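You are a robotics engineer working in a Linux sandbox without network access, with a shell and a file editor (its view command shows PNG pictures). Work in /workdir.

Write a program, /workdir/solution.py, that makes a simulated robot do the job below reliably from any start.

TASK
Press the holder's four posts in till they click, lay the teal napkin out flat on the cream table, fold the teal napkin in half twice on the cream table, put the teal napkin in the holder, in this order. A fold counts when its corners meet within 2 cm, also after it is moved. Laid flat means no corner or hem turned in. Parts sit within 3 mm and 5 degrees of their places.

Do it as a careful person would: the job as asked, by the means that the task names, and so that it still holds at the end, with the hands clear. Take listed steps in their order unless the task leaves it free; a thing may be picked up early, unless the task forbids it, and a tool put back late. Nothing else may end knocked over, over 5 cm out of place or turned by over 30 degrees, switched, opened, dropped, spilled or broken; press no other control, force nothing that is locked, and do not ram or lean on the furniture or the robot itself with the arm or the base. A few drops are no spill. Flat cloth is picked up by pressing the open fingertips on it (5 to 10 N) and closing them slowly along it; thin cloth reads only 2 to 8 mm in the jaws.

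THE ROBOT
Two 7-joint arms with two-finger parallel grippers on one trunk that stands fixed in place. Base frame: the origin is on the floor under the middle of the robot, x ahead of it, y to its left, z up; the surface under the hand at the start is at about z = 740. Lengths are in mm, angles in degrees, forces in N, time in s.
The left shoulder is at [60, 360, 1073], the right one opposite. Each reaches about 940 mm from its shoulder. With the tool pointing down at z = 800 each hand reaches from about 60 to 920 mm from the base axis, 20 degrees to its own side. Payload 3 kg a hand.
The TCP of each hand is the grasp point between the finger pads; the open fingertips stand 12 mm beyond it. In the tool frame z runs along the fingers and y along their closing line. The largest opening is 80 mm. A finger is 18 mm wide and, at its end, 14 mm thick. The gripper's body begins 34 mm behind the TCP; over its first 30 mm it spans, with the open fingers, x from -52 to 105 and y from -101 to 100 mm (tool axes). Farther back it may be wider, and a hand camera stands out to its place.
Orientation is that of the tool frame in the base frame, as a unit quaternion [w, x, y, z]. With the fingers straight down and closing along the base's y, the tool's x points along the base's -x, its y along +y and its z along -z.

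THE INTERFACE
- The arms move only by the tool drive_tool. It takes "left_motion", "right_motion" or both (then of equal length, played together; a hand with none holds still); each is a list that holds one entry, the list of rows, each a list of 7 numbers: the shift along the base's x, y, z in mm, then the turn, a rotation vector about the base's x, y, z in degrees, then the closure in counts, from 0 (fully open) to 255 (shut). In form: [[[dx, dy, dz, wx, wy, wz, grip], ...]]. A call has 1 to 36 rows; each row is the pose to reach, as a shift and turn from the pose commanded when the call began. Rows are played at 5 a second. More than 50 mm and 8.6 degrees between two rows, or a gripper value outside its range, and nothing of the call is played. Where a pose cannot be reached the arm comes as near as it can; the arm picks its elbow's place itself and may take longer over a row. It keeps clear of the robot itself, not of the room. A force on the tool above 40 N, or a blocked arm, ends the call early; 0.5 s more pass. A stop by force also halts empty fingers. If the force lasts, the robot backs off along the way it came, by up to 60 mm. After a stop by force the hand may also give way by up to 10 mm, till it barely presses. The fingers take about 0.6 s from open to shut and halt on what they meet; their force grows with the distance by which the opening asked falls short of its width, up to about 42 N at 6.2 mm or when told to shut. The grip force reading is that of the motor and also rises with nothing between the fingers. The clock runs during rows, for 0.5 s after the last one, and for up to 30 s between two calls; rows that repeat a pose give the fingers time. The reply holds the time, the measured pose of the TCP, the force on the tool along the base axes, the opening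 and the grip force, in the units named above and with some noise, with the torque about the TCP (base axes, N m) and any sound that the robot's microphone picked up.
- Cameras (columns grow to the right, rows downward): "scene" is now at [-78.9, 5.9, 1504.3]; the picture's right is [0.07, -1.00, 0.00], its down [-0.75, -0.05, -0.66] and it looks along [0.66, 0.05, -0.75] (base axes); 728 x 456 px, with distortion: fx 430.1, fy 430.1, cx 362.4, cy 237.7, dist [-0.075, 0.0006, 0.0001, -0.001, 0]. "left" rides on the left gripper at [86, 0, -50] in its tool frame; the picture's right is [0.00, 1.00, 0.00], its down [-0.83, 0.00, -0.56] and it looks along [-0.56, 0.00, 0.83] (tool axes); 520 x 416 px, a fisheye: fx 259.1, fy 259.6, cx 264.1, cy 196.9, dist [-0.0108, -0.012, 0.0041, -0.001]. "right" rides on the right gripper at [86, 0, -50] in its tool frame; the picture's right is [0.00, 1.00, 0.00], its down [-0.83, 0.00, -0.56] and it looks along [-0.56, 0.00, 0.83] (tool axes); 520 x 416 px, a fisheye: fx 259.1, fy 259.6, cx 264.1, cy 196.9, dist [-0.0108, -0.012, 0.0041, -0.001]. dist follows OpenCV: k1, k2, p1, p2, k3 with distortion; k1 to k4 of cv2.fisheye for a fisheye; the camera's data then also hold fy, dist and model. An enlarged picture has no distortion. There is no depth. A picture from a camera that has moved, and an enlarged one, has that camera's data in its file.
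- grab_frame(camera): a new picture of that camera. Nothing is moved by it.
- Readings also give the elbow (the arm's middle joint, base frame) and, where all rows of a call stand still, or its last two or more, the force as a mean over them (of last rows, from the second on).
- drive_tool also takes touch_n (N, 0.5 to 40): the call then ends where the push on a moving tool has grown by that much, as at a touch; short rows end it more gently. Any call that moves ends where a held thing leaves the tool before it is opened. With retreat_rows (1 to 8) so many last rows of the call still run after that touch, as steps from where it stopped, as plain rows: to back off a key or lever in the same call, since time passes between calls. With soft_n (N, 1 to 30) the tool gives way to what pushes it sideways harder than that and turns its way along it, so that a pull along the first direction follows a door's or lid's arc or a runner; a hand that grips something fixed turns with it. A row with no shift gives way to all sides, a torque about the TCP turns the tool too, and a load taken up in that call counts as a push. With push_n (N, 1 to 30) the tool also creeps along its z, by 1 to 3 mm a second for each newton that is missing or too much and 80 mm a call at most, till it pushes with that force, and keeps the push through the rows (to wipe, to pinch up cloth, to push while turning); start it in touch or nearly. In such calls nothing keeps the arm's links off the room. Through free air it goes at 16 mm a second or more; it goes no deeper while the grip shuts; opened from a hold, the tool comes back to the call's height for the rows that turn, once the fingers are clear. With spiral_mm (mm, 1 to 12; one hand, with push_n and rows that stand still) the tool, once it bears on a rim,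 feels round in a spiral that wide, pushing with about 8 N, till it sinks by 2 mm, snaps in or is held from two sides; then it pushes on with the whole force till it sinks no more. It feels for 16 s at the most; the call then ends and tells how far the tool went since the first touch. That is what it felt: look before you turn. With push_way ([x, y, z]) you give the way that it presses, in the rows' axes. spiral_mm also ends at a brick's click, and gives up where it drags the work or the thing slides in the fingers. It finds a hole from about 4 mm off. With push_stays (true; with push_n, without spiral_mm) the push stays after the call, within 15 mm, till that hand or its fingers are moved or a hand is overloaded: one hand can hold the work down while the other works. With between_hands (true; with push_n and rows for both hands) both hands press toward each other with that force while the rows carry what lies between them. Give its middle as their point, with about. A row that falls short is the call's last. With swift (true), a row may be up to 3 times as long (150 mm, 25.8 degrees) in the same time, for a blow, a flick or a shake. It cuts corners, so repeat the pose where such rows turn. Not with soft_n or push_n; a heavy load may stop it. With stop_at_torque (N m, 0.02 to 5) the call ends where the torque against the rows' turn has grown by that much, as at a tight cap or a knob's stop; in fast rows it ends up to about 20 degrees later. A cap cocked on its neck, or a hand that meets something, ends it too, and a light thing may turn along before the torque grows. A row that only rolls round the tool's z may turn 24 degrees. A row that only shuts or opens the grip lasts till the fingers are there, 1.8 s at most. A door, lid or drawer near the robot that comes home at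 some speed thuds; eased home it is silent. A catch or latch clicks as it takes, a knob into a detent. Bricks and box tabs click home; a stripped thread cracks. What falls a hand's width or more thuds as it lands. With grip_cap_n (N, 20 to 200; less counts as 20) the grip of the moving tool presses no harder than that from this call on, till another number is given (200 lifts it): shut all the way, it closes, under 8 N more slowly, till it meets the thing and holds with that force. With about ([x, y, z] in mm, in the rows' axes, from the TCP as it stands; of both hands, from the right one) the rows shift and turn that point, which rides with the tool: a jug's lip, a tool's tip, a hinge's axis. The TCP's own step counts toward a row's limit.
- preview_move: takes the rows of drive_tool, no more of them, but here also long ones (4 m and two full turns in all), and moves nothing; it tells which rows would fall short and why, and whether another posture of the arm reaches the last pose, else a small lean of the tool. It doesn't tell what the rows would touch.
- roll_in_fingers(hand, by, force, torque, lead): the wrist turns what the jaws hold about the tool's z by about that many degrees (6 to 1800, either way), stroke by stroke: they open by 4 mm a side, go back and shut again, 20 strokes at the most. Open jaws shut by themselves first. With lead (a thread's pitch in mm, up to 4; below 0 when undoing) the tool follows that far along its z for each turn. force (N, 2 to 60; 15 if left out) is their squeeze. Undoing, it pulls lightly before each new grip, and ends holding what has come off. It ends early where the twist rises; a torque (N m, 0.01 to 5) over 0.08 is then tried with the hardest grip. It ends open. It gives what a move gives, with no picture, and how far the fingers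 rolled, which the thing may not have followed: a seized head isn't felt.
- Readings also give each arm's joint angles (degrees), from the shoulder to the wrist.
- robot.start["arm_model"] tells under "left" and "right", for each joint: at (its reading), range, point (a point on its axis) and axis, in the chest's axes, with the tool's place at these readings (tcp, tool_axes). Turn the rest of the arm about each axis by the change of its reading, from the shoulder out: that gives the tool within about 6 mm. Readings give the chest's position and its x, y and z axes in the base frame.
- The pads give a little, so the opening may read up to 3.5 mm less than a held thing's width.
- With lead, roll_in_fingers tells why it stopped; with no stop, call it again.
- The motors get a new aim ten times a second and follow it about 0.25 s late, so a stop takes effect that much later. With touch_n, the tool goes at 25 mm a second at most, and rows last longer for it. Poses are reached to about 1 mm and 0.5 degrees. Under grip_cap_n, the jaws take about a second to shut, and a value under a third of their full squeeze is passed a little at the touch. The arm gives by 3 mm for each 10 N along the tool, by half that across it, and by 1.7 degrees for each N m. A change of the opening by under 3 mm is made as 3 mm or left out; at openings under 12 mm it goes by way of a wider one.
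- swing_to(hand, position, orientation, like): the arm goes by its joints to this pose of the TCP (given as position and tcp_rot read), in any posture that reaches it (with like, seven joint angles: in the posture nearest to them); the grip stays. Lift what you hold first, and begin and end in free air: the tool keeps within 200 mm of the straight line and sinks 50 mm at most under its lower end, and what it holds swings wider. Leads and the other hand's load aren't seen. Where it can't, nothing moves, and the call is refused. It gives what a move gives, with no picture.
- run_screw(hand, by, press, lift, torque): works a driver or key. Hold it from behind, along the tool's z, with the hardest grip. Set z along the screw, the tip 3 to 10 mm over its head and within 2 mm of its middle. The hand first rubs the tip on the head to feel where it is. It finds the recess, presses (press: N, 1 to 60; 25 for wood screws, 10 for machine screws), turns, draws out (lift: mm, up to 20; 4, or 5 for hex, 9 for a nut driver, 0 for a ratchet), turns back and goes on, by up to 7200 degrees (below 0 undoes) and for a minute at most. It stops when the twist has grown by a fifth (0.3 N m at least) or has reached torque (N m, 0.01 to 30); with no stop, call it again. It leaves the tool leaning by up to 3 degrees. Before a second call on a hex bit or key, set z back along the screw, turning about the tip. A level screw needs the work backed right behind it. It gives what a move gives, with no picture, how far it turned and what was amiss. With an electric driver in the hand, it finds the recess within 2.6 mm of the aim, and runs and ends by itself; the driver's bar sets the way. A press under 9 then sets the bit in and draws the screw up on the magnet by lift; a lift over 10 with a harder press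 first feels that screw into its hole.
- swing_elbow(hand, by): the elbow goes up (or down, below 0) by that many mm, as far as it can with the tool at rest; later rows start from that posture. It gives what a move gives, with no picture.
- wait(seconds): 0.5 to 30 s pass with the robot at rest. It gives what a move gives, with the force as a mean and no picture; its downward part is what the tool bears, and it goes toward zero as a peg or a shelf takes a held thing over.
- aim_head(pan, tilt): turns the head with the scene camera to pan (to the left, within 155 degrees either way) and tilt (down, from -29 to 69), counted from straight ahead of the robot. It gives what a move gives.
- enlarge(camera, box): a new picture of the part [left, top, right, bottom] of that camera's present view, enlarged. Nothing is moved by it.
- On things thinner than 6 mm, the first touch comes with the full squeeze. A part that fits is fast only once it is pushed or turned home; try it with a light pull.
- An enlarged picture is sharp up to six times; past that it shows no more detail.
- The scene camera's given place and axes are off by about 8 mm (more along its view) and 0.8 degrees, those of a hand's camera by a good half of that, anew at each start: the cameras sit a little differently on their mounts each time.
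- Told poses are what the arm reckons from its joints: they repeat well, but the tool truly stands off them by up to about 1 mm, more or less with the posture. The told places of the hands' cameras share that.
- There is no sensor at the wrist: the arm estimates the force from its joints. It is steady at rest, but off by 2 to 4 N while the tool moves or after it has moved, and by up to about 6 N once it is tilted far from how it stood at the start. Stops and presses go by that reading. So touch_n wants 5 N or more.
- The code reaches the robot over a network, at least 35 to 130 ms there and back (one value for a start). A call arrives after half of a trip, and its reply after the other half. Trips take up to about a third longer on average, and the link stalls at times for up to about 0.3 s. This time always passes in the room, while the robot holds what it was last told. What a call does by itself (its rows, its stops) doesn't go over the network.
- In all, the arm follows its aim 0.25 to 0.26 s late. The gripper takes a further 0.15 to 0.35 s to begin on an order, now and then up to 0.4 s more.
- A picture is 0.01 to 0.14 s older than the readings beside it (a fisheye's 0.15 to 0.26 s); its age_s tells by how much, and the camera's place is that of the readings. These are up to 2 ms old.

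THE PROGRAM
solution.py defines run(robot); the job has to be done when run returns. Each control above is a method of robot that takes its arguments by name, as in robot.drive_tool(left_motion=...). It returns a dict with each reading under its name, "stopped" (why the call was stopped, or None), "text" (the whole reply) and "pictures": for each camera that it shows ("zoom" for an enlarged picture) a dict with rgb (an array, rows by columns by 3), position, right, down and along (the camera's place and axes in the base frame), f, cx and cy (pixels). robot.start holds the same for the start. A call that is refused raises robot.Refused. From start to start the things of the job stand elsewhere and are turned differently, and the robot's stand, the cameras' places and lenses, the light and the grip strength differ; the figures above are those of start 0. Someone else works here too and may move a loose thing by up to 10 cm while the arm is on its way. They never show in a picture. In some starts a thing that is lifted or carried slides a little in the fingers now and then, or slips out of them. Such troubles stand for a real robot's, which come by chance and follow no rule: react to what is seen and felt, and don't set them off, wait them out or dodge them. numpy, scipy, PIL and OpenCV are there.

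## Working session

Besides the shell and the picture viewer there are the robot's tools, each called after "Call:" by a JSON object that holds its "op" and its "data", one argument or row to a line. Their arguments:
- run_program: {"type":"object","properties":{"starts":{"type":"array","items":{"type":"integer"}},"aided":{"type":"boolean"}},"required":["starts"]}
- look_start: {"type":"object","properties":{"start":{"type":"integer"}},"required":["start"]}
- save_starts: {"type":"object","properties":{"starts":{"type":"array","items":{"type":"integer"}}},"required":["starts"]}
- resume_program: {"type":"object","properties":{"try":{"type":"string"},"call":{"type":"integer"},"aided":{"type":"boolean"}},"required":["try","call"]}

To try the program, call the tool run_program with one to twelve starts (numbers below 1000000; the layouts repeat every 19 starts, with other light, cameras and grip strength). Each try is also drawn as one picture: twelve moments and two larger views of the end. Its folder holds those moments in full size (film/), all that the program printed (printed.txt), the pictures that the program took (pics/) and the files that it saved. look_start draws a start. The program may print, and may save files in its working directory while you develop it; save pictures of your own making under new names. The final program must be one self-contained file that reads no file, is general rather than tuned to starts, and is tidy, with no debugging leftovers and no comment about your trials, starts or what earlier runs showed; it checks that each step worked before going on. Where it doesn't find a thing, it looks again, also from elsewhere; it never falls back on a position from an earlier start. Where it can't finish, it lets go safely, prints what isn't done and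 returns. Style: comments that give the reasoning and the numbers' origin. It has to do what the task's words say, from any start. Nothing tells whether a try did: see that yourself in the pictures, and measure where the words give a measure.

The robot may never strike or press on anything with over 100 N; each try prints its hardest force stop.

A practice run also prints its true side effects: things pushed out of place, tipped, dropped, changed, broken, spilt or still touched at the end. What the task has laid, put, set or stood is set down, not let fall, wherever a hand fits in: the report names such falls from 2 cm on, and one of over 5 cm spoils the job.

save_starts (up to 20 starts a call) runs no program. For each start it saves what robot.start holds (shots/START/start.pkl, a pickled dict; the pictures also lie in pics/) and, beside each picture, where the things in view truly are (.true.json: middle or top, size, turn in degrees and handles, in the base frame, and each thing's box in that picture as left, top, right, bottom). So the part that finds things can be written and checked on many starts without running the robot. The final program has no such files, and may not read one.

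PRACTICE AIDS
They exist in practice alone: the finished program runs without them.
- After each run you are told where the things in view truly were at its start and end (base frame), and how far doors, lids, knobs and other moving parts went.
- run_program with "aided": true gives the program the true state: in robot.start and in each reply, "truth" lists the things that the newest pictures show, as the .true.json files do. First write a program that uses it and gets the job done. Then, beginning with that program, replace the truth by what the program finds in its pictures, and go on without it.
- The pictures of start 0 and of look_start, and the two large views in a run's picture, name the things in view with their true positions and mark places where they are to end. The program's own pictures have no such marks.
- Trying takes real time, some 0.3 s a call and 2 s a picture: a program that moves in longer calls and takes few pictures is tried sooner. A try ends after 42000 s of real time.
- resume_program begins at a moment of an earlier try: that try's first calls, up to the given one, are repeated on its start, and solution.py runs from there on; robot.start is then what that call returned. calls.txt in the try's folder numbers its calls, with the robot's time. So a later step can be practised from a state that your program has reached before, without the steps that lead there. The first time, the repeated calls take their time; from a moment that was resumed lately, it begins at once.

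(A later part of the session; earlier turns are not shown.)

```bash
cd /workdir; cat src/e_shape.py src/f_cloth.py
```

```text
# ---- Making out the napkin ----

NAPKIN = 372.0      # its side; pale lines part it into four by four cells
CELL = 84.0         # the teal of a cell
LINE = 9.0          # the pale line on two sides of each cell; so two hems have a pale border and two have none


class Tip:
    """A point of the outline: its place, the way out from it, its opening angle, and how far round it lies."""

    def __init__(self, place, out, opening, along):
        self.place, self.out, self.opening, self.along = place, out, opening, along
        self.true = False   # whether it is one of the napkin's own corners
        self.blunt = False  # whether a close look has shown it to be turned in
    def __repr__(self): return f"{'C' if self.true else 't'}{self.place.astype(int)}"  # DEV


def teal_in(view, cream, grid):
    """Which points of a grid the view shows as teal: over about half of the napkin's own tint."""
    tint = view.sample(grid, tints(view, cream))[..., 0] * seen(view, grid)
    return tint < (min(-0.15, 0.45 * np.median(tint[tint < -0.15])) if np.any(tint < -0.15) else -0.15)


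class Outline:
    """The napkin as one view shows it, taken to lie at one height."""

    def __init__(self, view, cream, table, level=TABLE_Z + 2):
        chart = self.chart = Chart(table, np.array([360.0, 510.0]), 1.5)
        self.view, self.cream, self.level = view, cream, level
        self.teal = teal_in(view, cream, chart.grid(level)) & chart.mask(placed(rectangle(*TABLE_SIZE), table))
        # Closing by 14 mm bridges the pale lines.
        size = 2 * round(7 / chart.step) + 1
        whole = cv2.morphologyEx(self.teal.astype(np.uint8), cv2.MORPH_CLOSE,
                                 cv2.getStructuringElement(cv2.MORPH_ELLIPSE, (size, size)))
        contours = cv2.findContours(whole, cv2.RETR_EXTERNAL, cv2.CHAIN_APPROX_NONE)[0]
        contour = max(contours, key=cv2.contourArea, default=np.zeros((1, 1, 2), np.int32))
        self.area = cv2.contourArea(contour) * chart.step ** 2
        self.found = self.area > CELL ** 2
        if self.found:
            points = ndimage.gaussian_filter1d(chart.places(contour[:, 0]), 1.0, axis=0, mode="wrap")
            way = np.r_[0, np.cumsum(np.linalg.norm(np.roll(points, -1, 0) - points, axis=1))]
            marks = np.arange(0, way[-1], 2.0)
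            self.points = np.transpose([np.interp(marks, way[:-1], column, period=way[-1]) for column in points.T])
            self.mask, self.girth = chart.mask(self.points), way[-1]
            self.middle = chart.places(np.argwhere(self.mask).mean(0)[::-1])
            self.tips = self.find_tips()
            self.mark_corners()
            middle, sides, angle = cv2.minAreaRect(self.points.astype(np.float32))
            self.box = np.array([*middle, wrap(angle + 90 * (sides[0] < sides[1]), 180)])    # along its length
            self.length, self.width = max(sides), min(sides)
            self.fill = self.area / np.prod(sides)

    def find_tips(self):
        """The outline's points, judged over 40 mm to each side."""
        back, ahead = np.roll(self.points, 20, 0) - self.points, np.roll(self.points, -20, 0) - self.points
        back, ahead = (v / np.linalg.norm(v, axis=1, keepdims=True) for v in (back, ahead))
        turn = np.degrees(np.arctan2(ahead[:, 0] * back[:, 1] - ahead[:, 1] * back[:, 0], np.sum(ahead * back, 1)))
        opening = (turn * np.sign(cv2.contourArea(self.points.astype(np.float32), True))) % 360
        sharp = (opening == ndimage.minimum_filter1d(opening, 25, mode="wrap")) & (opening < 150)
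        return [Tip(self.points[i], unit(-back[i] - ahead[i]), opening[i], 2.0 * i) for i in np.flatnonzero(sharp)]

    def mark_corners(self):
        """A true corner is the tip of a whole cell; a fold cuts its cells short."""
        labels, count = ndimage.label(ndimage.binary_erosion(self.teal & self.mask))
        # The sixteenth largest patch as a share of a cell; the erosion takes 0.07 off it.
        self.least_cell = np.sort(np.r_[np.zeros(16), np.bincount(labels.ravel())[1:]])[-16] * (self.chart.step / CELL) ** 2
        for label in range(1, count + 1):
            cell = self.chart.places(np.argwhere(labels == label)[:, ::-1]).astype(np.float32)
            if not 0.55 < len(cell) * (self.chart.step / CELL) ** 2 < 1.25:
                continue
            box = cv2.minAreaRect(cell)
            fill = len(cell) * self.chart.step ** 2 / np.prod(box[1])
            if fill < 0.72 or min(box[1]) < 0.7 * CELL or max(box[1]) > 1.2 * CELL:
                continue
            for tip in self.tips:
                for vertex in cv2.boxPoints(box):
                    out = unit(vertex - box[0])
                    if dist(vertex, tip.place) < 17 and tip.opening < 120 and out @ tip.out > 0.9:
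                        tip.true, tip.out = True, out

    def corners(self):
        """The tips that lie outermost along the four diagonals of its box, each with that diagonal."""
        ways = [heading(self.box[2] + turn) for turn in (45, 135, 225, 315)]
        return [(max(self.tips, key=lambda tip: tip.place @ out), out) for out in ways]

    def depth(self, place):
        """How far inside the outline a place lies."""
        return cv2.pointPolygonTest(self.points.astype(np.float32), (float(place[0]), float(place[1])), True)

    def side(self, angle):
        """The way out from the box's side that faces nearest to that angle, and how far out that side lies."""
        turn = 90 * round((angle - self.box[2]) / 90)
        return heading(self.box[2] + turn), (self.width if turn % 180 else self.length) / 2

    def bordered_way(self, along):
        """Of a direction and its opposite, the one whose hem has the pale border: darker and bluer than the table."""
        image = tints(self.view, self.cream, 0.5)
        own = (self.points - self.box[:2]) @ np.array([along, left_of(along)]).T

        def paleness(sign):
            hem = self.points[(sign * own[:, 0] > np.max(sign * own[:, 0]) - 25)
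                              & (np.abs(own[:, 1]) < np.abs(own[:, 1]).max() - 30)]
            lines = hem[:, None] + sign * np.array([3, 5, 7, 15, 18, 21])[:, None] * along
            t = self.view.sample(np.dstack([lines, np.full(lines.shape[:2], self.level)]), image)
            return np.median(np.sum((t[:, :3] - t[:, 3:])[..., [0, 2]], axis=(1, 2)))

        log("  border", round(paleness(1) / 3, 2), round(paleness(-1) / 3, 2))  # DEV
        return min((1, -1), key=paleness) * along

    def shift_to(self, view, cream, place):
        """How far a closer view puts the cloth round that place from here, and how well the two then agree."""
        patch, wide = Chart(place, 90.0, 1.5), Chart(place, 111.0, 1.5)
        grid = patch.grid(self.level)
        close = (teal_in(view, cream, grid) - 0.5) * seen(view, grid)
        cells = self.chart.cells(wide.grid(0)).astype(np.float32)
        own = cv2.remap(self.teal.astype(np.float32), cells[..., 0], cells[..., 1], cv2.INTER_LINEAR) - 0.5
        _, best, _, cell = cv2.minMaxLoc(cv2.matchTemplate(own, close.astype(np.float32), cv2.TM_CCORR))
        return patch.origin - wide.places(cell), best / max(np.sum(close ** 2), 1.0)


def cloth_in(view, cream, grid):
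    """Which points of a grid, in steps of 0.5 mm, show the napkin with its pale border."""
    teal = teal_in(view, cream, grid)
    tint, gap = view.sample(grid, tints(view, cream))[..., 0], ndimage.distance_transform_edt(~teal) * 0.5
    table = ((gap > 14) & (gap < 26) & seen(view, grid)).astype(np.float32)
    # The border is bluer than the table beside it by 0.06 and more; in a shadow both are redder.
    beside = cv2.GaussianBlur(tint * table, (0, 0), 24) / np.maximum(cv2.GaussianBlur(table, (0, 0), 24), 1e-3)
    return ndimage.binary_opening(teal | (tint < beside - 0.04) & (gap < 12) & seen(view, grid), iterations=3)


def level_grid(origin, ahead, across, rows, columns):
    """Points on a lying cloth, in steps of 0.5 mm over those two ranges."""
    grid = origin + np.arange(*rows, 0.5)[:, None, None] * ahead + np.arange(*columns, 0.5)[:, None] * across
    return np.dstack([grid, np.full(grid.shape[:2], TABLE_Z + 2)])


def find_tip(view, cream, place, out):
    """The cloth's outermost point near a place, and its width 6 mm behind that; or None.

    An open corner is 14 to 27 mm wide there, one that is turned in 30 and more.
    """
    grid = level_grid(place, out, left_of(out), (-70, 70), (-70, 70))
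    cloth = cloth_in(view, cream, grid)
    end = max(np.flatnonzero(cloth.sum(1) > 2), default=0)
    if not 12 <= end < len(cloth) - 1:
        return None
    return grid[end - 6][cloth[end - 6]].mean(0)[:2] + 3 * out, cloth[end - 12].sum() * 0.5


def find_corner(view, cream, guess, ahead, across, reach, length=110.0):
    """Where a hem meets a side within `reach` of a guess, and the way that hem runs; or None.

    The cloth lies `ahead` of the hem and `across` from the side. So much of the hem's length is used.
    """
    grid = level_grid(guess, ahead, across, (-reach - 25, reach + 70), (-reach - 25, reach + length))
    cloth, visible = cloth_in(view, cream, grid), seen(view, grid)

    def edge(cloth, visible, lines):
        """(line, first point with cloth) for those lines on which bare table is seen before it."""
        lines = lines[lines < len(cloth)]
        first = cloth[lines].argmax(1)
        return np.c_[lines, first][(first > 20) & visible[lines, first - 20]]

    hem = edge(cloth.T, visible.T, int(2 * (2 * reach + 25)) + np.arange(0, 120, 4))
    if len(hem) < 8:
        return None
    side = edge(cloth, visible, int(np.median(hem[:, 1])) + np.arange(24, 100, 4))
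    if len(side) < 8:
        return None
    column = np.median(side[:, 1])
    hem = edge(cloth.T, visible.T, int(column) + np.arange(20, int(2 * length), 4))
    if len(hem) < 20:
        return None
    slope = stats.theilslopes(hem[:, 1], hem[:, 0])[0]
    row = np.median(hem[:, 1] - slope * (hem[:, 0] - column))
    column += slope * (np.median(side[:, 0]) - row)
    return grid[0, 0, :2] + (row * ahead + column * across) / 2, unit(across + slope * ahead)
# ---- Handling cloth ----

PINCH_JAWS = 44.0           # narrower jaws raise no ridge in a cloth this stiff
PINCH_PUSH = 7.0            # the task gives 5 to 10 N
HEM_INSET, HEM_FOOT = 4.0, 11.0     # a hem is held so far in from it, with so much beyond the outer finger
EDGE_INSET = {"left": 27.0, "right": 17.0}     # from an edge's ends; the corners are at the left one
EDGE_JAWS = {2: 52.0, 4: 66.0}      # by the number of layers; a shorter span would not buckle
LAYER = 0.67                # the cloth's thickness
HOLDING = 0.9               # one layer reads about 1.8 in the jaws, empty ones up to 0.7
TOUCH_Z = TABLE_Z + TIP     # the TCP with the fingertips on the table
OVER_POSTS = 835.0          # the TCP with the fingertips 10 mm over a post
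# A brush, as (way out from a corner's tip, fingertips over the table): low to draw out a ruck,
# then higher to turn a standing flap of 16 mm over by its tip, and down on that flap.
BRUSH = ((-52, 4.5), (-26, 4.5), (-12, 9), (6, 9), (6, 1.5))


class Pinch:
    """Where open jaws come down on the cloth, and the angle across which they close, give or take `slack`.

    The hand shifts by `sweep` as they close; at half the jaws' width one finger stands still and the other rakes.
    If that one is on the bare table, `step` is the thickness of the cloth under the first.
    """

    def __init__(self, place, angle, jaws=PINCH_JAWS, sweep=(0.0, 0.0), slack=0, step=0.0, tilts=(0, 6, -6, 12, -15, 22, -28)):
        self.place, self.angle, self.jaws, self.slack = np.array(place), angle, jaws, slack
        self.sweep, self.step, self.tilts = np.array(sweep), step, tilts

    def roll(self, opening):
        """The lean that keeps both fingertips down at that opening."""
        return math.degrees(self.step / (max(opening, 12.0) + FINGER[1])) * unit(self.sweep)


def hem_pinch(corner, inward, along):
    """Rakes a single corner along its hem, so that no more than a short foot is left beyond the fingers."""
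    return Pinch(corner + HEM_INSET * inward + (PINCH_JAWS / 2 + HEM_FOOT) * along, angle_of(inward),
                 sweep=PINCH_JAWS / 2 * along)


def edge_pinch(corner, inward, along, layers):
    """Pushes the edge of several layers up against a finger that pins them; a pinch on top would take only one."""
    jaws, inset = EDGE_JAWS[layers], EDGE_INSET["left" if along[1] < 0 else "right"]
    return Pinch(corner + (jaws / 2 - 6) * inward + inset * along, angle_of(along), jaws, jaws / 2 * inward,
                 step=LAYER * layers, tilts=range(-5, 21, 5))


class Hold:
    """The hands that hold the cloth, moving as one body; its angle is square to the line between them."""

    def __init__(self, poses, angle=0.0):
        places = [poses[hand].p[:2] for hand in HANDS if hand in poses]
        self.middle, self.gap = np.mean(places, 0), dist(places[0], places[-1])
        self.angle = wrap(angle_of(places[0] - places[-1]) - 90) if len(poses) == 2 else angle
        self.yaws = {hand: pose.yaw - self.angle for hand, pose in poses.items()}
        # Hands that stand close keep their lean along that line, which holds their wrists apart.
        self.splays = {hand: pose.lean @ heading(self.angle + 90) if 0 < self.gap < 220 else 0.0 for hand, pose in poses.items()}

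    def poses(self, middle, z, angle):
        """The hands' poses there, leaning along that angle as little as their reach allows; or None."""
        ahead = heading(angle)
        places = {hand: middle + SIDE[hand] * self.gap / 2 * left_of(ahead) for hand in self.yaws}
        # Where a wrist runs out of turn, it twists the cloth a little.
        yaws = {hand: np.clip(np.clip(yaw + angle, *(bearing(hand, places[hand]) + 0.99 * np.array(ROLL_RANGE[hand]))),
                              yaw + angle - 20, yaw + angle + 20) for hand, yaw in self.yaws.items()}
        for lean in (0, 8, -8, 16, -16, 24, -24, 32, 40, 48, 56):
            poses = {hand: Pose(at(places[hand], z), yaws[hand], lean * ahead + self.splays[hand] * left_of(ahead))
                     for hand in places}
            if all(reaches(hand, pose) for hand, pose in poses.items()):
                return poses
        return None

    def lift_way(self, middle, z, angle):
        """Up by 200 mm at the most, and on in an even turn to that place."""
        low = min(z, TOUCH_Z + 200)
        return [self.poses(self.middle + t * (middle - self.middle), low + t * (z - low),
                           self.angle + t * (angle - self.angle)) for t in np.linspace(0, 1, 5)]


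def shifted(poses, shifts):
    """The hands' poses, each shifted level. Hands that stand close keep their gap, or the arms would dodge each other."""
    hold = Hold(poses)
    if 0 < hold.gap < 175:
        line = left_of(heading(hold.angle))
        mean = np.mean([shift @ line for shift in shifts.values()])
        shifts = {hand: shift + (mean - shift @ line) * line for hand, shift in shifts.items()}
    return {hand: pose.moved(at(shifts[hand], 0)) for hand, pose in poses.items()}


class Hands:
    """Pinches, carries and lets go of the napkin."""

    def __init__(self, room):
        self.room, self.rig = room, room.rig
        self.pinches = {}
        self.raked = {}     # to which side of its heading each hand has raked: 1, -1, or 0 for a plain pinch

    # -- planning --

    @staticmethod
    def apart(poses):
        """Whether the hands' bodies keep 8 mm between them, and the wrists as much as the robot wants."""
        if len(poses) == 2 and dist(*(pose.p - 150 * pose.rot[:, 2] for pose in poses)) < 180:
            return False
        body = np.vstack([np.reshape(np.meshgrid(*map(np.linspace, low, high, (4, 9, 3))), (3, -1)).T
                          for low, high in HAND_BOXES])
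        return all(np.linalg.norm(own - np.clip(own, low, high), axis=1).min() > 8
                   for own in ((one.p + body @ one.rot.T - other.p) @ other.rot for one, other in itertools.permutations(poses, 2))
                   for low, high in HAND_BOXES)

    def stances(self, hand, pinch):
        """(cost, pose) of the best ways in which a hand can make that pinch."""
        out = []
        for turn in range(-pinch.slack, pinch.slack + 1, 30):
            for half in range(-2, 3):
                yaw = wrap(pinch.angle, 180) + turn + 180 * half
                poses = (tilted(at(pinch.place, self.room.level_at(pinch.place) + dip(tilt)), yaw, tilt)
                         for tilt in pinch.tilts)
                # With the wrist nearly straight the arm misjudges its push, by as much as 60 N.
                poses = (pose for pose in poses if self.room.clear(hand, pose, pinch.jaws)
                         and wrist_bend(hand, pose) > (24 if pinch.slack else 18))
                out += [(0.3 * abs(turn) + abs(pose.tilt) ** 1.1 + 0.1 * abs(yaw - bearing(hand, pinch.place))
                         + 20 * (wrist_bend(hand, pose) < 24), pose)
                        for pose in itertools.islice(poses, 1 if pinch.slack else None)]
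        return sorted(out, key=lambda option: option[0])[:7 if pinch.slack else None]

    def approach(self, poses):
        """The way to over those poses; the wrists do their turning while the hands are still far apart."""
        def between(hand, along, turned):
            start, end = self.rig.pose(hand), poses[hand].at_height(TRAVEL_Z + 30)
            turn = start.blend(end, turned)
            return Pose(start.blend(end, along).p, turn.yaw, turn.lean)

        return [{hand: between(hand, *shares) for hand in poses} for shares in ((0.3, 0.5), (0.6, 1), (1, 1))]

    def plan(self, pinches, route):
        """The best poses for {hand: pinch} from which `route` finds the hold a clear way; or None."""
        options = itertools.product(*(self.stances(hand, pinch) for hand, pinch in pinches.items()))
        previews = 0
        for option in sorted(options, key=lambda option: sum(cost for cost, _ in option)):
            poses = {hand: pose for hand, (_, pose) in zip(pinches, option)}
            way = self.apart(list(poses.values())) and route(Hold(poses))
            if way and all(way) and all(self.room.clear(hand, pose, 0.0) for stop in way for hand, pose in stop.items()):
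                if self.rig.can_follow(self.approach(poses) + [poses] + way):
                    return poses
                previews += 1
                if previews == 3:
                    break
        return None

    # -- moving --

    def holds(self, hand):
        return self.rig.width(hand) > HOLDING

    def poses(self, hands=None):
        return {hand: self.rig.pose(hand) for hand in hands or self.pinches}

    def shift(self, by, hands=None, **options):
        return self.rig.go({hand: pose.moved(by) for hand, pose in self.poses(hands).items()}, **options)

    def hover(self, pinches, poses):
        """Takes the open hands to over their poses; False if they didn't get there."""
        self.pinches = pinches
        jaws = max(pinch.jaws for pinch in pinches.values())
        way = self.approach(poses)
        self.rig.follow({h: [stop[h] for stop in way] + [pose.at_height(TRAVEL_Z)] for h, pose in poses.items()},
                        speed=225, opening=jaws, rest=1)
        for hand in poses:
            self.room.mind_elbow(hand)
        return all(dist(self.rig.pose(h).p, pose.at_height(TRAVEL_Z).p) < 8 for h, pose in poses.items())

    def descend(self, poses, jaws=None):
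        """Comes down to those poses; from a post's height on by touch, since things may have been moved."""
        self.rig.go({h: pose.at_height(max(min(self.rig.pose(h).p[2], OVER_POSTS), pose.p[2] + 20)) for h, pose in poses.items()},
                    speed=150, opening=jaws)
        self.rig.go(poses, speed=40, touch_n=12)

    def press(self, force, hands):
        """Lets the hands creep down till they push with that force."""
        for _ in range(5):
            self.rig.play({h: [(self.rig.pose(h), self.rig.opening[h])] * 5 for h in hands}, push_n=force, push_way=STRAIGHT_DOWN)
            if min(self.rig.force(hand)[2] for hand in hands) > 0.7 * force:
                break

    def work_jaws(self, opening, shifts, push=0.0):
        """Takes the jaws evenly to an opening while each hand of {hand: shift} shifts level, with that push if any.

        A fingertip that moves on the bare table may judder, which reads as a push and ends the call; then it goes on.
        """
        starts, done = {hand: self.rig.opening[hand] for hand in shifts}, dict.fromkeys(shifts, 0.0)

        def row(hand, pose, t):
            gaps = [starts[hand] + share * (opening - starts[hand]) for share in (done[hand], t)]
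            roll = self.pinches[hand].roll(min(gaps)) - self.pinches[hand].roll(gaps[0])
            return Pose(pose.p + at((t - done[hand]) * shifts[hand], 0), pose.yaw, pose.lean + roll), gaps[1]

        for _ in range(5):
            rows = max(2, round(10 * (1 - min(done.values()))))
            steps = {h: [row(h, pose, t) for t in [*np.linspace(done[h], 1, rows + 1)[1:], 1, 1]]
                     for h, pose in self.poses(shifts).items()}
            if not self.rig.play(steps, **(dict(push_n=push, push_way=STRAIGHT_DOWN) if push else {}))["stopped"]:
                break
            for hand in shifts:
                done[hand] = np.clip((self.rig.width(hand) - starts[hand]) / (opening - starts[hand]), 0, 1)
                self.rig.opening[hand] = self.rig.width(hand) if self.rig.width(hand) > 12 else opening
            if push:
                self.press(push, shifts)

    def pinch(self, poses, jaws=None):
        """From above, presses the fingers on the cloth, closes them and lifts a little; True if all hold."""
        pinches = {hand: self.pinches[hand] for hand in poses}
        self.raked.update({h: round(unit(pinches[h].sweep) @ heading(pose.yaw + 90)) for h, pose in poses.items()})
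        self.descend({h: Pose(pose.p + 10 * UP, pose.yaw, pose.lean + pinches[h].roll(pinches[h].jaws))
                      for h, pose in poses.items()}, jaws)
        l0 = [self.rig.pose(h).lean for h in poses]  # DEV
        self.press(PINCH_PUSH, poses)
        off = [np.r_[self.rig.pose(h).p[2] - poses[h].p[2], self.rig.pose(h).lean - l] for h, l in zip(poses, l0)]; f = [self.rig.force(h)[2] for h in poses]  # DEV
        self.work_jaws(0.0, {h: pinch.sweep for h, pinch in pinches.items()}, PINCH_PUSH)
        self.rig.go({h: Pose(self.rig.pose(h).p + 20 * UP, pose.yaw, pose.lean) for h, pose in poses.items()}, speed=60)
        log("  pinch", *poses.values(), "off", *off, "F", np.array(f), "w", [self.rig.width(h) for h in poses], "t", self.rig.now["time_s"])  # DEV
        return all(map(self.holds, poses))

    def carry(self, way, speed, rest=1):
        """Takes the hands through a list of {hand: pose}; True if they get to its end and still hold.

        A call ends early where a hand loses its hold or an elbow has to dodge, so it goes on from there.
        """
        way = list(filter(None, way))
        for _ in range(4):
            way = [self.poses()] + way
            reply = self.rig.follow({h: [poses[h] for poses in way[1:]] for h in self.pinches}, speed, rest=rest)
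            now = self.poses()
            if all(dist(now[h].p, way[-1][h].p) < 8 for h in now):
                return all(map(self.holds, now))
            log("  short", now, [l for l in reply["text"].splitlines() if "out of reach" in l])  # DEV
            if "blocked" in str(reply["stopped"]):
                self.rig.raise_elbow("left")
            elif max(np.linalg.norm(self.rig.force(hand)) for hand in now) > 25:
                break
            detours = [sum(dist(a[h].p, now[h].p) + dist(now[h].p, b[h].p) - dist(a[h].p, b[h].p) for h in now)
                       for a, b in zip(way, way[1:])]
            way = way[int(np.argmin(detours)) + 1:]
        return False

    def draw_taut(self, most, ease):
        """Parts the hands slowly till the cloth pulls, and eases off, or till they are `most` apart."""
        hold = Hold(self.poses())

        def part(by, **options):
            way = at(left_of(heading(hold.angle)) * by / 2, 0)
            return self.rig.go({h: pose.moved(SIDE[h] * way) for h, pose in self.poses().items()}, **options)

        if len(self.pinches) == 2 and hold.gap < most and part(most - hold.gap, speed=14, touch_n=6)["stopped"]:
            f = [self.rig.force(h)[1] for h in HANDS]  # DEV
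            part(-ease, speed=40)
            log("  taut", round(hold.gap), round(Hold(self.poses()).gap), np.array(f), np.array([self.rig.force(h)[1] for h in HANDS]))  # DEV

    def set_down(self):
        """Where a carry has ended early, takes the cloth down to the middle of the lane."""
        if any(self.holds(h) and pose.p[2] > self.room.level_at(pose.p) + TIP + 40 for h, pose in self.poses().items()):
            hold = Hold(self.poses())
            log("  set down", self.poses())  # DEV
            high = max(TRAVEL_Z, *(pose.p[2] for pose in self.poses().values()))
            spot = np.array([self.room.table[0] - 20, self.room.lane])
            self.carry([hold.poses(hold.middle, high, hold.angle), hold.poses(spot - [60, 0], high, hold.angle / 2),
                        hold.poses(spot, OVER_POSTS, 0)], 120)
            if all(pose.p[2] < OVER_POSTS + 10 for pose in self.poses().values()):
                self.descend({h: pose.at_height(TOUCH_Z + 14) for h, pose in self.poses().items()})

    def rise(self):
        self.shift(40 * UP, speed=70)
        self.rig.go({h: pose.at_height(max(pose.p[2], TRAVEL_Z + 55)) for h, pose in self.poses().items()})

    def let_go(self, way=-1):
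        """Opens the jaws and rises. After a rake the finger that stood still does so again; with `way` 1, the other."""
        self.set_down()
        jaws = min(FULL_OPEN, 14 + max(pinch.jaws for pinch in self.pinches.values()))
        self.work_jaws(jaws, {h: way * self.raked[h] * jaws / 2 * heading(pose.yaw + 90) for h, pose in self.poses().items()})
        self.rise()

    def iron_out(self):
        """From 30 mm up, lays a held hem down and draws its corners out under the outer fingers.

        The hands come down inward, so the feet beyond the fingers trail and cannot tuck under.
        """
        line = left_of(heading(Hold(self.poses()).angle))
        self.rig.go({h: Pose(at(pose.p[:2] - SIDE[h] * 12 * line, TOUCH_Z + 6), pose.yaw, pose.lean)
                     for h, pose in self.poses().items()}, speed=40)
        self.press(4.0, HANDS)
        probe(self, "down")  # DEV
        jaws = PINCH_JAWS + HEM_FOOT + 3
        self.work_jaws(jaws, {h: SIDE[h] * (12 + jaws / 2) * line for h in HANDS}, 4.0)
        self.rise()

    def heap_aside(self, outline, avoid):
        """Lifts the napkin by a pinch near its middle, but off the places to avoid, and heaps it on open table."""
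        spot = self.room.open_spot(130.0)

        def route(hold):
            return [hold.poses(place, TOUCH_Z + z, 0) for place, z in
                    ((hold.middle, 150), (hold.middle, 350), (spot - [50, 0], 350), (spot, 150), (spot + [40, 0], 25))]

        places = [place for place in Chart(outline.middle, 120.0, 20.0).grid(0)[..., :2].reshape(-1, 2)
                  if outline.depth(place) > 20 and all(dist(place, other) > 45 for other in avoid)]
        for place, hand in itertools.product(sorted(places, key=lambda place: dist(place, outline.middle)), HANDS):
            pinches = {hand: Pinch(place, 0, 56.0, slack=90)}
            poses = self.plan(pinches, route)
            if poses:
                if self.hover(pinches, poses) and self.pinch(poses):
                    self.carry(route(Hold(self.poses())), 120)
                return self.let_go()

    def stroke(self, place, out):
        """(hand, poses) of a brush outward over a corner, begun with the camera over that corner; or None."""
        strokes = []
        for hand, tilt, turn in itertools.product(HANDS, (0, 12, -15, -28), range(-180, 181, 30)):
            way = [tilted(at(place + step * out, TABLE_Z + dip(tilt) + gap), bearing(hand, place) + turn, tilt)
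                   for step, gap in BRUSH]
            if all(self.room.clear(hand, pose, 0.0) for pose in (way[0], way[-1])) and reaches(hand, way[0].at_height(TRAVEL_Z + 55)):
                cost = abs(tilt) + 15 * heading(way[0].yaw) @ out + 0.05 * abs(turn) - 10 * SIDE[hand] * out[1]
                strokes.append((cost, hand, way))
        return min(strokes, key=lambda stroke: stroke[0])[1:] if strokes else None

    def brush(self, hand, way):
        """Makes that stroke with shut fingers, and rests on the corner, since a crease gives slowly."""
        self.descend({hand: way[0]}, 0.0)
        self.rig.follow({hand: way[1:]}, speed=25, rest=8, touch_n=12)
        self.shift(25 * UP, [hand], speed=80)
```

```bash
cd /workdir; cat src/g_napkin.py src/h_main.py
```

```text
# ---- Steps 2 to 4: the napkin ----

WIDEST_HOLD = 340.0     # two corners of a hem are held about 310 apart
EDGE_LOOP = 50.0        # how much of the folded napkin is in the jaws when they hold its edge
SLANT = -60.0           # the way in which the first fold is laid; both arms still reach round it
TEAL_AREA = (NAPKIN - LINE) ** 2
POINTED = 28.5          # between the bluntness of an open corner and that of one turned in
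NEAT, PASSABLE, ASKEW = 12.0, 17.0, 50.0
NEAREST_X = 310.0       # the hands fold up no closer to the trunk
# By what the napkin is held: how far it then trails, how deep it hangs, and (way to go, height) at the end of laying it.
LAYS = {"tip": (450.0, 420.0, ((55, 32), (22, 9), (0, 8))), "tips": (350.0, 320.0, ((55, 32), (22, 9), (0, 8))),
        "hem": (370.0, 355.0, ((70, 50), (0, 30)))}


class Napkin:
    """Lays the napkin flat, folds it twice and puts it in the holder."""

    def __init__(self, room):
        self.room, self.rig, self.hands = room, room.rig, Hands(room)
        self.near = room.table[0] - TABLE_SIZE[0] / 2
        self.laid = None    # where the hands last let go, and the way they were going
        self.tried = []     # (hand, place) of the pinches made so far
        self.chance = np.random.default_rng(0)

    @property
    def spot(self):
        """Where the napkin is folded: at 655 mm both wrists are well bent, if the far wall leaves room."""
        x = min(655.0, self.room.table[0] + 35)
        return np.array([x, max(x - 575, self.room.table[1] + 32)])     # the holder needs the room on its right

    def clear_lane(self):
        """Slides the holder to the table's right edge; the work is done between it and the block."""
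        room = self.room
        room.slide_holder(np.array([750.0, room.table[1] - TABLE_SIZE[1] / 2 + 142,
                                    90 * round(room.holder[2] / 90)]), 15.0, 8.0)
        room.refind_block()
        right = placed(rectangle(HOLDER_SIDE, HOLDER_SIDE), room.holder)[:, 1].max()
        left = placed(rectangle(*BLOCK_SIZE), room.block)[:, 1].min()
        room.lane = min(right + 280, max((right + left) / 2, left - 225))
        log("lane", round(self.room.lane), "near", round(self.near), "between", round(right), round(left)); dump_state(room)  # DEV

    def see(self, tag="", level=TABLE_Z + 2):
        """The napkin's outline from the head, which turns if it has to search."""
        room = self.room
        room.park()
        for aim in HEAD_AIMS:
            view, cream = room.look_from(aim), room.cream["scene"]
            rough = Outline(view, cream, room.table, level)
            if rough.found:
                low, high = rough.points.min(0) - 60, rough.points.max(0) + 60
                view = self.rig.enlarge(view, [(x, y, level) for x in (low[0], high[0]) for y in (low[1], high[1])])
                outline = Outline(view, cream, room.table, level)
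                if outline.found:
                    keep(room, tag, view); log("SEE", tag, outline.box.round(), round(outline.length), round(outline.width), "fill", round(outline.fill, 3), "cell", round(outline.least_cell, 2), "area", round(outline.area / 1000), "C", sum(t.true for t in outline.tips), told(self.rig), "t", round(self.rig.now["time_s"]))  # DEV
                    return outline
        raise Trouble("the napkin is not to be seen")

    def sight(self, outline, pinches, poses):
        """Hovers and returns each hand's (view, shift of the cloth from the outline); None if that fails."""
        if not self.hands.hover(pinches, poses):
            log("  hover failed", self.hands.poses())  # DEV
            return None
        sights = {}
        for hand, pinch in pinches.items():
            view = self.room.look(hand)
            shift, agreement = outline.shift_to(view, self.room.cream[hand], pinch.place)
            keep(self.room, "hover", view, hand); log("  shift", hand, shift, round(agreement, 2))  # DEV
            if agreement < 0.3:     # it has been moved; flat cloth in its place scores 0.8 and more, a heap 0.5
                return None
            sights[hand] = view, shift
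        return sights

    def lay_way(self, hold, end, angle, grip, way):
        """The ways that lift the cloth and that lay it down behind the hands, which stop at `end`.

        Where the reach allows, the hem first touches on a slope of 1 in 3, so it trails and cannot tuck
        under; from then on the hands go ahead faster than they sink, which draws the cloth straight.
        """
        ahead, (length, hang, last) = way * heading(angle), LAYS[grip]
        for lead in (140, 110, 80, 55, 30, 10, -15):
            start = end - (length + lead) * ahead
            if start[0] > NEAREST_X and hold.poses(start, TOUCH_Z + hang + 35, angle):
                break
        marks = ((length + lead, hang + 5), (length - 25, hang - 55)) + last
        return (hold.lift_way(start, TOUCH_Z + hang + 35, angle),
                [hold.poses(end - back * ahead, TOUCH_Z + z, angle) for back, z in marks])

    # -- laying it flat --

    def open_corner(self, place, out):
        """Brushes out the corner near that place; returns where it is, and whether it then ends in a point."""
        room, found = self.room, None
        for brushed in (False, True):
            stroke = self.hands.stroke(place, out)
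            if stroke is None:
                break
            hand, way = stroke
            room.park([OTHER[hand]])
            room.travel(hand, way[0].at_height(TRAVEL_Z), rest=1)
            view = room.look(hand)
            found = find_tip(view, room.cream[hand], place, out)
            keep(room, "corner", view, hand); log("  corner", hand, place.astype(int), found and (found[0].astype(int), found[1]), corner_truth(self.rig, view, place))  # DEV
            if found is None:
                break
            way, place = [pose.moved(at(found[0] - place, 0)) for pose in way], found[0]
            if not brushed and all(room.clear(hand, pose, 0.0) for pose in way):
                room.travel(hand, way[0].at_height(TRAVEL_Z))
                self.hands.brush(hand, way)
        return place, found is not None and found[1] < POINTED

    def trailed(self, place):
        """How far behind the hands a place lay when they last let go."""
        return 0.0 if self.laid is None else (self.laid[0] - place) @ self.laid[1]

    def lay_flat(self):
        """Takes the napkin up and lays it down till it lies flat, and returns its outline."""
        tucks, by_hem = 0, False
        for _ in range(20):
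            outline = self.see("s0")
            if outline.area > 0.72 * TEAL_AREA and outline.fill > 0.83:
                # Corners that were held by their tips may have turned under; a brush would set that crease.
                every = by_hem or outline.least_cell > 0.78 and outline.area > 0.96 * TEAL_AREA
                corners = [self.open_corner(tip.place, out) for tip, out in sorted(outline.corners(), key=lambda c: c[1][1])
                           if tip.opening < 135 and (every or self.trailed(tip.place) > 190)]
                blunt = [place for place, pointed in corners if not pointed]
                outline = self.see("s0b")
                # A hem turned in leaves its cells under 0.7; ridges left by the fingers take them to 0.72 at worst.
                if (len(corners) == 4 and not blunt and outline.least_cell > 0.7 and outline.fill > 0.935
                        and outline.area > 0.955 * TEAL_AREA):
                    log('FLAT')  # DEV
                    return outline
                for tip in outline.tips:
                    tip.blunt = any(dist(tip.place, place) < 45 for place in blunt)
                tucks += outline.area > 0.85 * TEAL_AREA and any(self.trailed(place) > 190 for place in blunt)
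                log(" blunt", [b.astype(int) for b in blunt], "tucks", tucks)  # DEV
            for _, grip, pinches, angle, way in self.moves(outline):
                by_hem = grip == "hem"
                # A corner that stays turned in after hanging free is creased under; face down, it can be brushed open.
                flip = tucks >= (1 if by_hem else 3)
                if self.spread(outline, grip, pinches, angle, -way if flip else way):
                    log(" flipped" * flip)  # DEV
                    tucks, by_hem = (0, False) if flip else (tucks, by_hem)
                    break
            else:
                raise Trouble("no part of the napkin can be reached")
        raise Trouble("the napkin would not lie flat")

    def tip_worth(self, tip):
        """How likely a tip is one of the napkin's corners; they hang lowest, so they trail when it is laid down."""
        if tip.blunt:
            return 0.0
        return ((3.0 if tip.true else np.interp(tip.opening, (60, 100, 140), (1.6, 1.0, 0.2)))
                + np.interp(self.trailed(tip.place), (70, 220), (0, 2)))

    def pair_worth(self, outline, a, b):
        """How likely two tips are the ends of one hem; from those the napkin hangs flat."""
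        span, line = dist(a.place, b.place), unit(b.place - a.place)
        worth = self.tip_worth(a) + self.tip_worth(b) + np.interp(span, (150, 340, 390, 430), (0, 1.5, 1.5, -3))
        # Between opposite corners the outline is much longer than a hem.
        worth += np.interp(abs(wrap(a.along - b.along, outline.girth)), (400, 480), (0, -5))
        # A true corner's hems run off at 135 degrees to its way out.
        return worth + sum(np.interp(tip.out @ way, (-0.96, -0.86, -0.5, -0.2), (-2, 1.5, 1.5, 0))
                           for tip, way in ((a, line), (b, -line)) if tip.true)

    def tip_pinch(self, tip):
        """A blunt tip may be a corner that is turned in; the pinch keeps behind that, or it would set the crease."""
        depth = 48 if tip.blunt else 28 if tip.true else np.interp(tip.opening, (100, 115), (28, 48))
        return Pinch(tip.place - depth * tip.out, angle_of(tip.out) + 90, slack=60)

    def moves(self, outline):
        """(worth, grip, pinches, angle, way) of the ways to take the napkin up and lay it down more open.

        An edge is drawn the way it faces, so the cloth doesn't turn over in the fingers.
        """
        moves = []
        for left, right in itertools.permutations(outline.tips, 2):
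            span, angle = dist(left.place, right.place), wrap(angle_of(left.place - right.place) - 90)
            pinches = {"left": self.tip_pinch(left), "right": self.tip_pinch(right)}
            # The arms need more room when one hand is behind the other, and most with the right one ahead.
            if dist(*(pinch.place for pinch in pinches.values())) < np.interp(angle, (-60, -30, 35, 60), (260, 165, 165, 210)):
                continue
            if -60 < angle < 100:
                worth = self.pair_worth(outline, left, right) - abs(angle) / 50
                way = 1 if ((left.place + right.place) / 2 - outline.middle) @ heading(angle) > 0 else -1
                moves.append((worth, "tips", pinches, 0, way))
                if (300 < span < 385 and outline.area > 0.63 * TEAL_AREA
                        and all(tip.opening < 122 and not tip.blunt for tip in (left, right))):
                    rakes = {hand: hem_pinch(tip.place, -way * heading(angle), -SIDE[hand] * heading(angle + 90))
                             for hand, tip in zip(HANDS, (left, right))}
                    moves.append((worth + 3, "hem", rakes, 0, way))
        for tip, hand, angle in itertools.product(outline.tips, HANDS, (-45, -35, -15)):
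            moves.append((self.tip_worth(tip) - 1 - abs(angle + 35) / 70, "tip", {hand: self.tip_pinch(tip)}, angle, 1))

        def rank(move):     # a pinch that has left the cloth where it was is not worth making again and again
            repeats = sum(hand in move[2] and dist(place, move[2][hand].place) < 12 for hand, place in self.tried)
            return repeats - move[0] - 0.6 * self.chance.random()

        return sorted(moves, key=rank)

    def spread(self, outline, grip, pinches, angle, way):
        """Takes the napkin up by those pinches, draws it taut and lays it down; False if no way is found."""
        hands = self.hands
        # Either way, a flat napkin's near hem then lies where the left hand can lift it high.
        end = np.array([max(815, self.near + 400) if way > 0 else 450, self.room.lane + 200 * heading(angle)[1]])

        def route(hold):
            lift = self.lay_way(hold, end, angle, grip, way)[0]
            hold.gap = hold.gap and max(hold.gap, 290.0 if grip == "hem" else WIDEST_HOLD)
            return lift + self.lay_way(hold, end, angle, grip, way)[1]

        poses = hands.plan(pinches, route)
        if poses is None:
            return False
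        log(" move", grip, way, {h: p.place.astype(int) for h, p in pinches.items()})  # DEV
        self.tried += [(hand, pinch.place) for hand, pinch in pinches.items()]
        sights = self.sight(outline, pinches, poses)
        if sights is None:
            return True
        poses = shifted(poses, {hand: shift for hand, (_, shift) in sights.items()})
        hands.pinch(poses)
        for hand, pose in poses.items():
            deeper = pose.moved(at(12 * unit(outline.middle - pose.p[:2]), 0))
            if not hands.holds(hand) and self.room.clear(hand, deeper, 56.0):
                hands.pinch({hand: deeper}, 56.0)
        if all(map(hands.holds, poses)):
            if hands.carry(route(Hold(hands.poses()))[:5], 200):
                hands.draw_taut(WIDEST_HOLD, 8.0)
            log("  hang", round(Hold(hands.poses()).gap), [self.rig.width(h) for h in poses], told(self.rig))  # DEV
            self.laid = end, way * heading(angle)
            if hands.carry(self.lay_way(Hold(hands.poses()), end, angle, grip, way)[1], 150) and grip == "hem":
                hands.iron_out()
                return True
        hands.let_go()
        return True

    # -- folding --

    def take_edge(self, outline, facing, length, pinch_at, route):
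        """Takes up the edge that faces about that way by its ends, if a route then leads on; True if both hands hold."""
        hands, (out, reach) = self.hands, outline.side(facing)
        along = {hand: SIDE[hand] * np.sign(out[0]) * left_of(-out) for hand in HANDS}
        corners = {hand: outline.box[:2] + reach * out - length / 2 * along[hand] for hand in HANDS}
        pinches = {hand: pinch_at(corners[hand], -out, along[hand]) for hand in HANDS}
        poses = hands.plan(pinches, route)
        sights = poses and self.sight(outline, pinches, poses)
        if not sights:
            log("  no edge", poses, {h: hands.stances(h, p) for h, p in pinches.items()})  # DEV
            return False
        shifts = {}
        for hand, (view, shift) in sights.items():
            found = find_corner(view, self.room.cream[hand], corners[hand] + shift, -out, along[hand], 26.0)
            shifts[hand] = shift if found is None else found[0] - corners[hand]
            log("  end", hand, shift, found and found[0] - corners[hand], found and near_truth(self.rig, found[0], -out, along[hand]))  # DEV
        poses = shifted(poses, shifts)
        held = hands.pinch(poses)
        probe(hands, "held")  # DEV
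        for hand in HANDS:
            if held and pinches[hand].step:     # a layer that was missed still lies where the edge was
                patch = level_grid(corners[hand] + shifts[hand], -out, along[hand], (4, 20), (8, 34))
                left_behind = teal_in(self.room.look(hand), self.room.cream[hand], patch).mean()
                log("  left behind", hand, round(left_behind, 2))  # DEV
                held = left_behind < 0.3
        if not held:
            hands.shift(-18 * UP, speed=40)
            hands.let_go()
        return held

    def arc(self, hold, hem, ahead, foot):
        """The last quarter of a fold, up to 30 mm over the lower half, which lies `ahead` of its hem.

        The fingertips end `foot` short of that hem, and keep inside the circle that would draw the cloth taut.
        """
        marks = [[NAPKIN / 2, 4] + (NAPKIN / 2 - foot - slack) * heading(turn)
                 for turn, slack in ((102, 26), (119, 26), (135, 22), (151, 12), (164, 10))] + [(foot + 1, 30)]
        return [hold.poses(hem + s * ahead, TOUCH_Z + z, wrap(angle_of(ahead), 180)) for s, z in marks]

    def fold_over(self, way, hem, ahead, foot, spans):
        """Goes that way and on along the arc; True if the hands still hold at its end.

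        The hands' cameras see where the lower half's corners have come to lie, and the arc is set by that.
        They are to end {hand: span} to each side of the middle between the hands.
        """
        hands, hold = self.hands, Hold(self.hands.poses())
        for part, speed in ((slice(0, 3), 140), (slice(3, 4), 100)):
            if not hands.carry(way + self.arc(hold, hem, ahead, foot)[part], speed, rest=2):
                return False
            way, line, middles = [], np.sign(ahead[0]) * left_of(ahead), {}
            for hand in HANDS:
                view, out = self.room.look(hand), SIDE[hand] * line
                found = find_corner(view, self.room.cream[hand], hem + spans[hand] * out, ahead, -out, 50.0)
                keep(self.room, "arc", view, hand); log("  lying", hand, found and ((found[0] - spans[hand] * out - hem) @ np.array([ahead, line]).T, near_truth(self.rig, found[0], ahead, -out)))  # DEV
                if found is not None:
                    middles[hand] = found[0] - spans[hand] * out
            if len(middles) == 2:
                # The ends are a span apart along the line, so what they differ by square to it is the hem's turn.
                ahead = unit(ahead - line * ((middles["left"] - middles["right"]) @ ahead) / sum(spans.values()))
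            hem = np.mean(list(middles.values()), 0) if middles else hem
        return hands.carry(self.arc(hold, hem, ahead, foot)[4:], 70)

    def fold_first(self, outline):
        """Lifts the napkin by its near hem, lays its lower half down aslant, and comes back over that.

        Aslant, because the hands can't stand behind each other as close as the second fold would need.
        """
        hands, ahead, foot = self.hands, heading(SLANT), HEM_INSET + 3
        hem, hang = self.spot - NAPKIN / 4 * ahead, NAPKIN - HEM_INSET
        # The lower hem is drawn along the table for 100 mm before more of the cloth comes down, so it trails.
        # More than half is laid down; rolling that back keeps the upper half taut.
        marks = ((-50, hang - 28), (25, hang - 72), (NAPKIN / 2 + 38, hang - NAPKIN / 2 - 58))

        def lead(hold):
            return next((s for s in (-140, -120, -100) if hold.poses(hem + s * ahead, TOUCH_Z + hang + 35, SLANT)), -80)

        def run_up(hold):
            return [hold.poses(hem + s * ahead, TOUCH_Z + z, SLANT) for s, z in ((lead(hold), hang + 8), *marks)]

        def lift(hold):
            return hold.lift_way(hem + lead(hold) * ahead, TOUCH_Z + hang + 35, SLANT)

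        def route(hold):    # the cameras have to be on the side of the lower hem
            return max(map(abs, hold.yaws.values())) < 45 and lift(hold) + run_up(hold) + self.arc(hold, hem, ahead, foot)

        if self.take_edge(outline, 180, NAPKIN, hem_pinch, route):
            if hands.carry(lift(Hold(hands.poses())), 180):
                hands.draw_taut(Hold(hands.poses()).gap + 40, 3.0)
                probe(hands, "hang")  # DEV
                if self.fold_over(run_up(Hold(hands.poses())), hem, ahead, foot, dict.fromkeys(HANDS, NAPKIN / 2)):
                    return hands.iron_out()
            hands.let_go()

    def fold_second(self, outline):
        """Draws the strip nearer by its near end, till the hands reach its far end, and lays the one on the other."""
        hands, ahead, foot = self.hands, outline.side(180)[0], EDGE_JAWS[2] - 6
        hem = outline.box[:2] - NAPKIN / 2 * ahead
        hem += max(0.0, dist(hem, SHOULDER["right"][:2]) - 760) * ahead

        def lift(hold):     # a strip held 185 mm up sags so that its end trails 245 mm behind
            return [hold.poses(hem + s * ahead, TOUCH_Z + z, wrap(angle_of(ahead), 180)) for s, z in ((245, 185), (228, 112))]

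        if self.take_edge(outline, 180, NAPKIN / 2, functools.partial(edge_pinch, layers=2),
                          lambda hold: lift(hold) + self.arc(hold, hem, ahead, foot)):
            hold = Hold(hands.poses())
            hands.carry(lift(hold), 70)
            probe(hands, "drawn")  # DEV
            if self.fold_over([], hem, ahead, foot, {hand: hold.gap / 2 + EDGE_INSET[hand] for hand in HANDS}):
                hands.shift(-16 * UP, speed=40)
                hands.press(3.0, HANDS)
                probe(hands, "down")  # DEV
            hands.let_go(1)

    def strip_misfit(self, outline):
        """About how far the corners are from meeting: each half sticks out by half of it."""
        return max(abs(outline.length - 367), 2 * abs(outline.width - 187), 400 * (0.955 - outline.fill))

    def square_misfit(self, outline):
        return max(2 * abs(outline.length - 190), 2 * abs(outline.width - 183), 400 * (0.955 - outline.fill))

    # -- into the holder --

    def fetch_holder(self, outline):
        """Slides the holder to where both hands reach it, just to the right of the folded napkin."""
        room = self.room
        room.slide_holder(np.array([580.0, outline.points[:, 1].min() - 155, 90 * round(room.holder[2] / 90)]), 10.0, 10.0)

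    def load(self, outline):
        """Takes the folded napkin by its far edge, where the corners are, and lays it down between the posts."""
        hands, holder = self.hands, self.room.holder
        angle, hang = wrap(holder[2], 90), NAPKIN / 2 - EDGE_LOOP
        # The crease passes 15 mm over the posts; at the end the hands' bodies are just over them.
        marks = ((-95, hang + 70), (-100, hang + 8), (-60, hang - 15), (-10, 75), (30, 36), (NAPKIN / 4 - EDGE_LOOP, 22))

        def route(hold):
            lay = [hold.poses(holder[:2] + s * heading(angle), HOLDER_Z + TIP + z, angle) for s, z in marks]
            high = HOLDER_Z + TIP + marks[0][1]
            over = hold.lift_way(holder[:2] + marks[0][0] * heading(angle), high, angle)
            return [poses and {h: pose.at_height(high) for h, pose in poses.items()} for poses in over] + lay[1:]

        if self.take_edge(outline, SLANT + 90, NAPKIN / 2, functools.partial(edge_pinch, layers=4), route):
            way = route(Hold(hands.poses()))
            if hands.carry(way[:5], 130, rest=4):
                probe(hands, "hang")  # DEV
                hands.carry(way[5:], 70)
            probe(hands, "down")  # DEV
            hands.let_go()

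    def is_loaded(self, outline):
        own = own_places(outline.points, self.room.holder)
        return np.abs(own).max() < 125 and outline.length < 205 and outline.width > 145 and outline.fill > 0.88

    def halve(self, outline, fold, misfit):
        """Makes a fold and checks it; returns the folded napkin's outline, or None if it has come out wrong."""
        area = outline.area
        for _ in range(3):
            fold(outline)
            probe(self.hands, "after")  # DEV
            outline = self.see(fold.__name__)
            if outline.area < 0.92 * area:     # else it has not been got hold of
                break
        log(" misfit", round(misfit(outline)))  # DEV
        return outline if misfit(outline) < PASSABLE else None

    def put_in_holder(self, outline):
        """True once the folded napkin is seen to lie between the posts."""
        for _ in range(3):
            self.fetch_holder(outline)
            outline = self.see("fetched")
            if self.square_misfit(outline) > ASKEW:
                break
            self.load(outline)
            probe(self.hands, "after")  # DEV
            outline = self.see("loaded", HOLDER_Z + 6)
            if self.is_loaded(outline):
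                return True
        return False

    def run(self):
        """Where a step has failed its check, it all begins again with laying the napkin flat."""
        for _ in range(5):
            self.clear_lane()
            outline = self.halve(self.lay_flat(), self.fold_first, self.strip_misfit)
            outline = outline and self.halve(outline, self.fold_second, self.square_misfit)
            if outline and self.put_in_holder(outline):
                return
        raise Trouble("the napkin is not folded and in the holder")
# ---- The job ----

def run(robot):
    room = Room(robot)
    left_to_do = ["posts pressed in", "napkin laid flat, folded twice and put in the holder"]
    try:
        if not (room.survey() or room.survey()):
            raise Trouble("the holder's holes could not be made out")
        Posts(room).run()
        left_to_do.pop(0)
        log("posts done", room.rig.now["time_s"])  # DEV
        Napkin(room).run()
        left_to_do.pop(0)
    except Trouble as trouble:
        print(f"Not done: {'; '.join(left_to_do)} ({trouble}).")
    if room.home is not None:
        room.slide_holder(room.home)
    room.park()
    Napkin(room).see("end", HOLDER_Z + 6)  # DEV
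```

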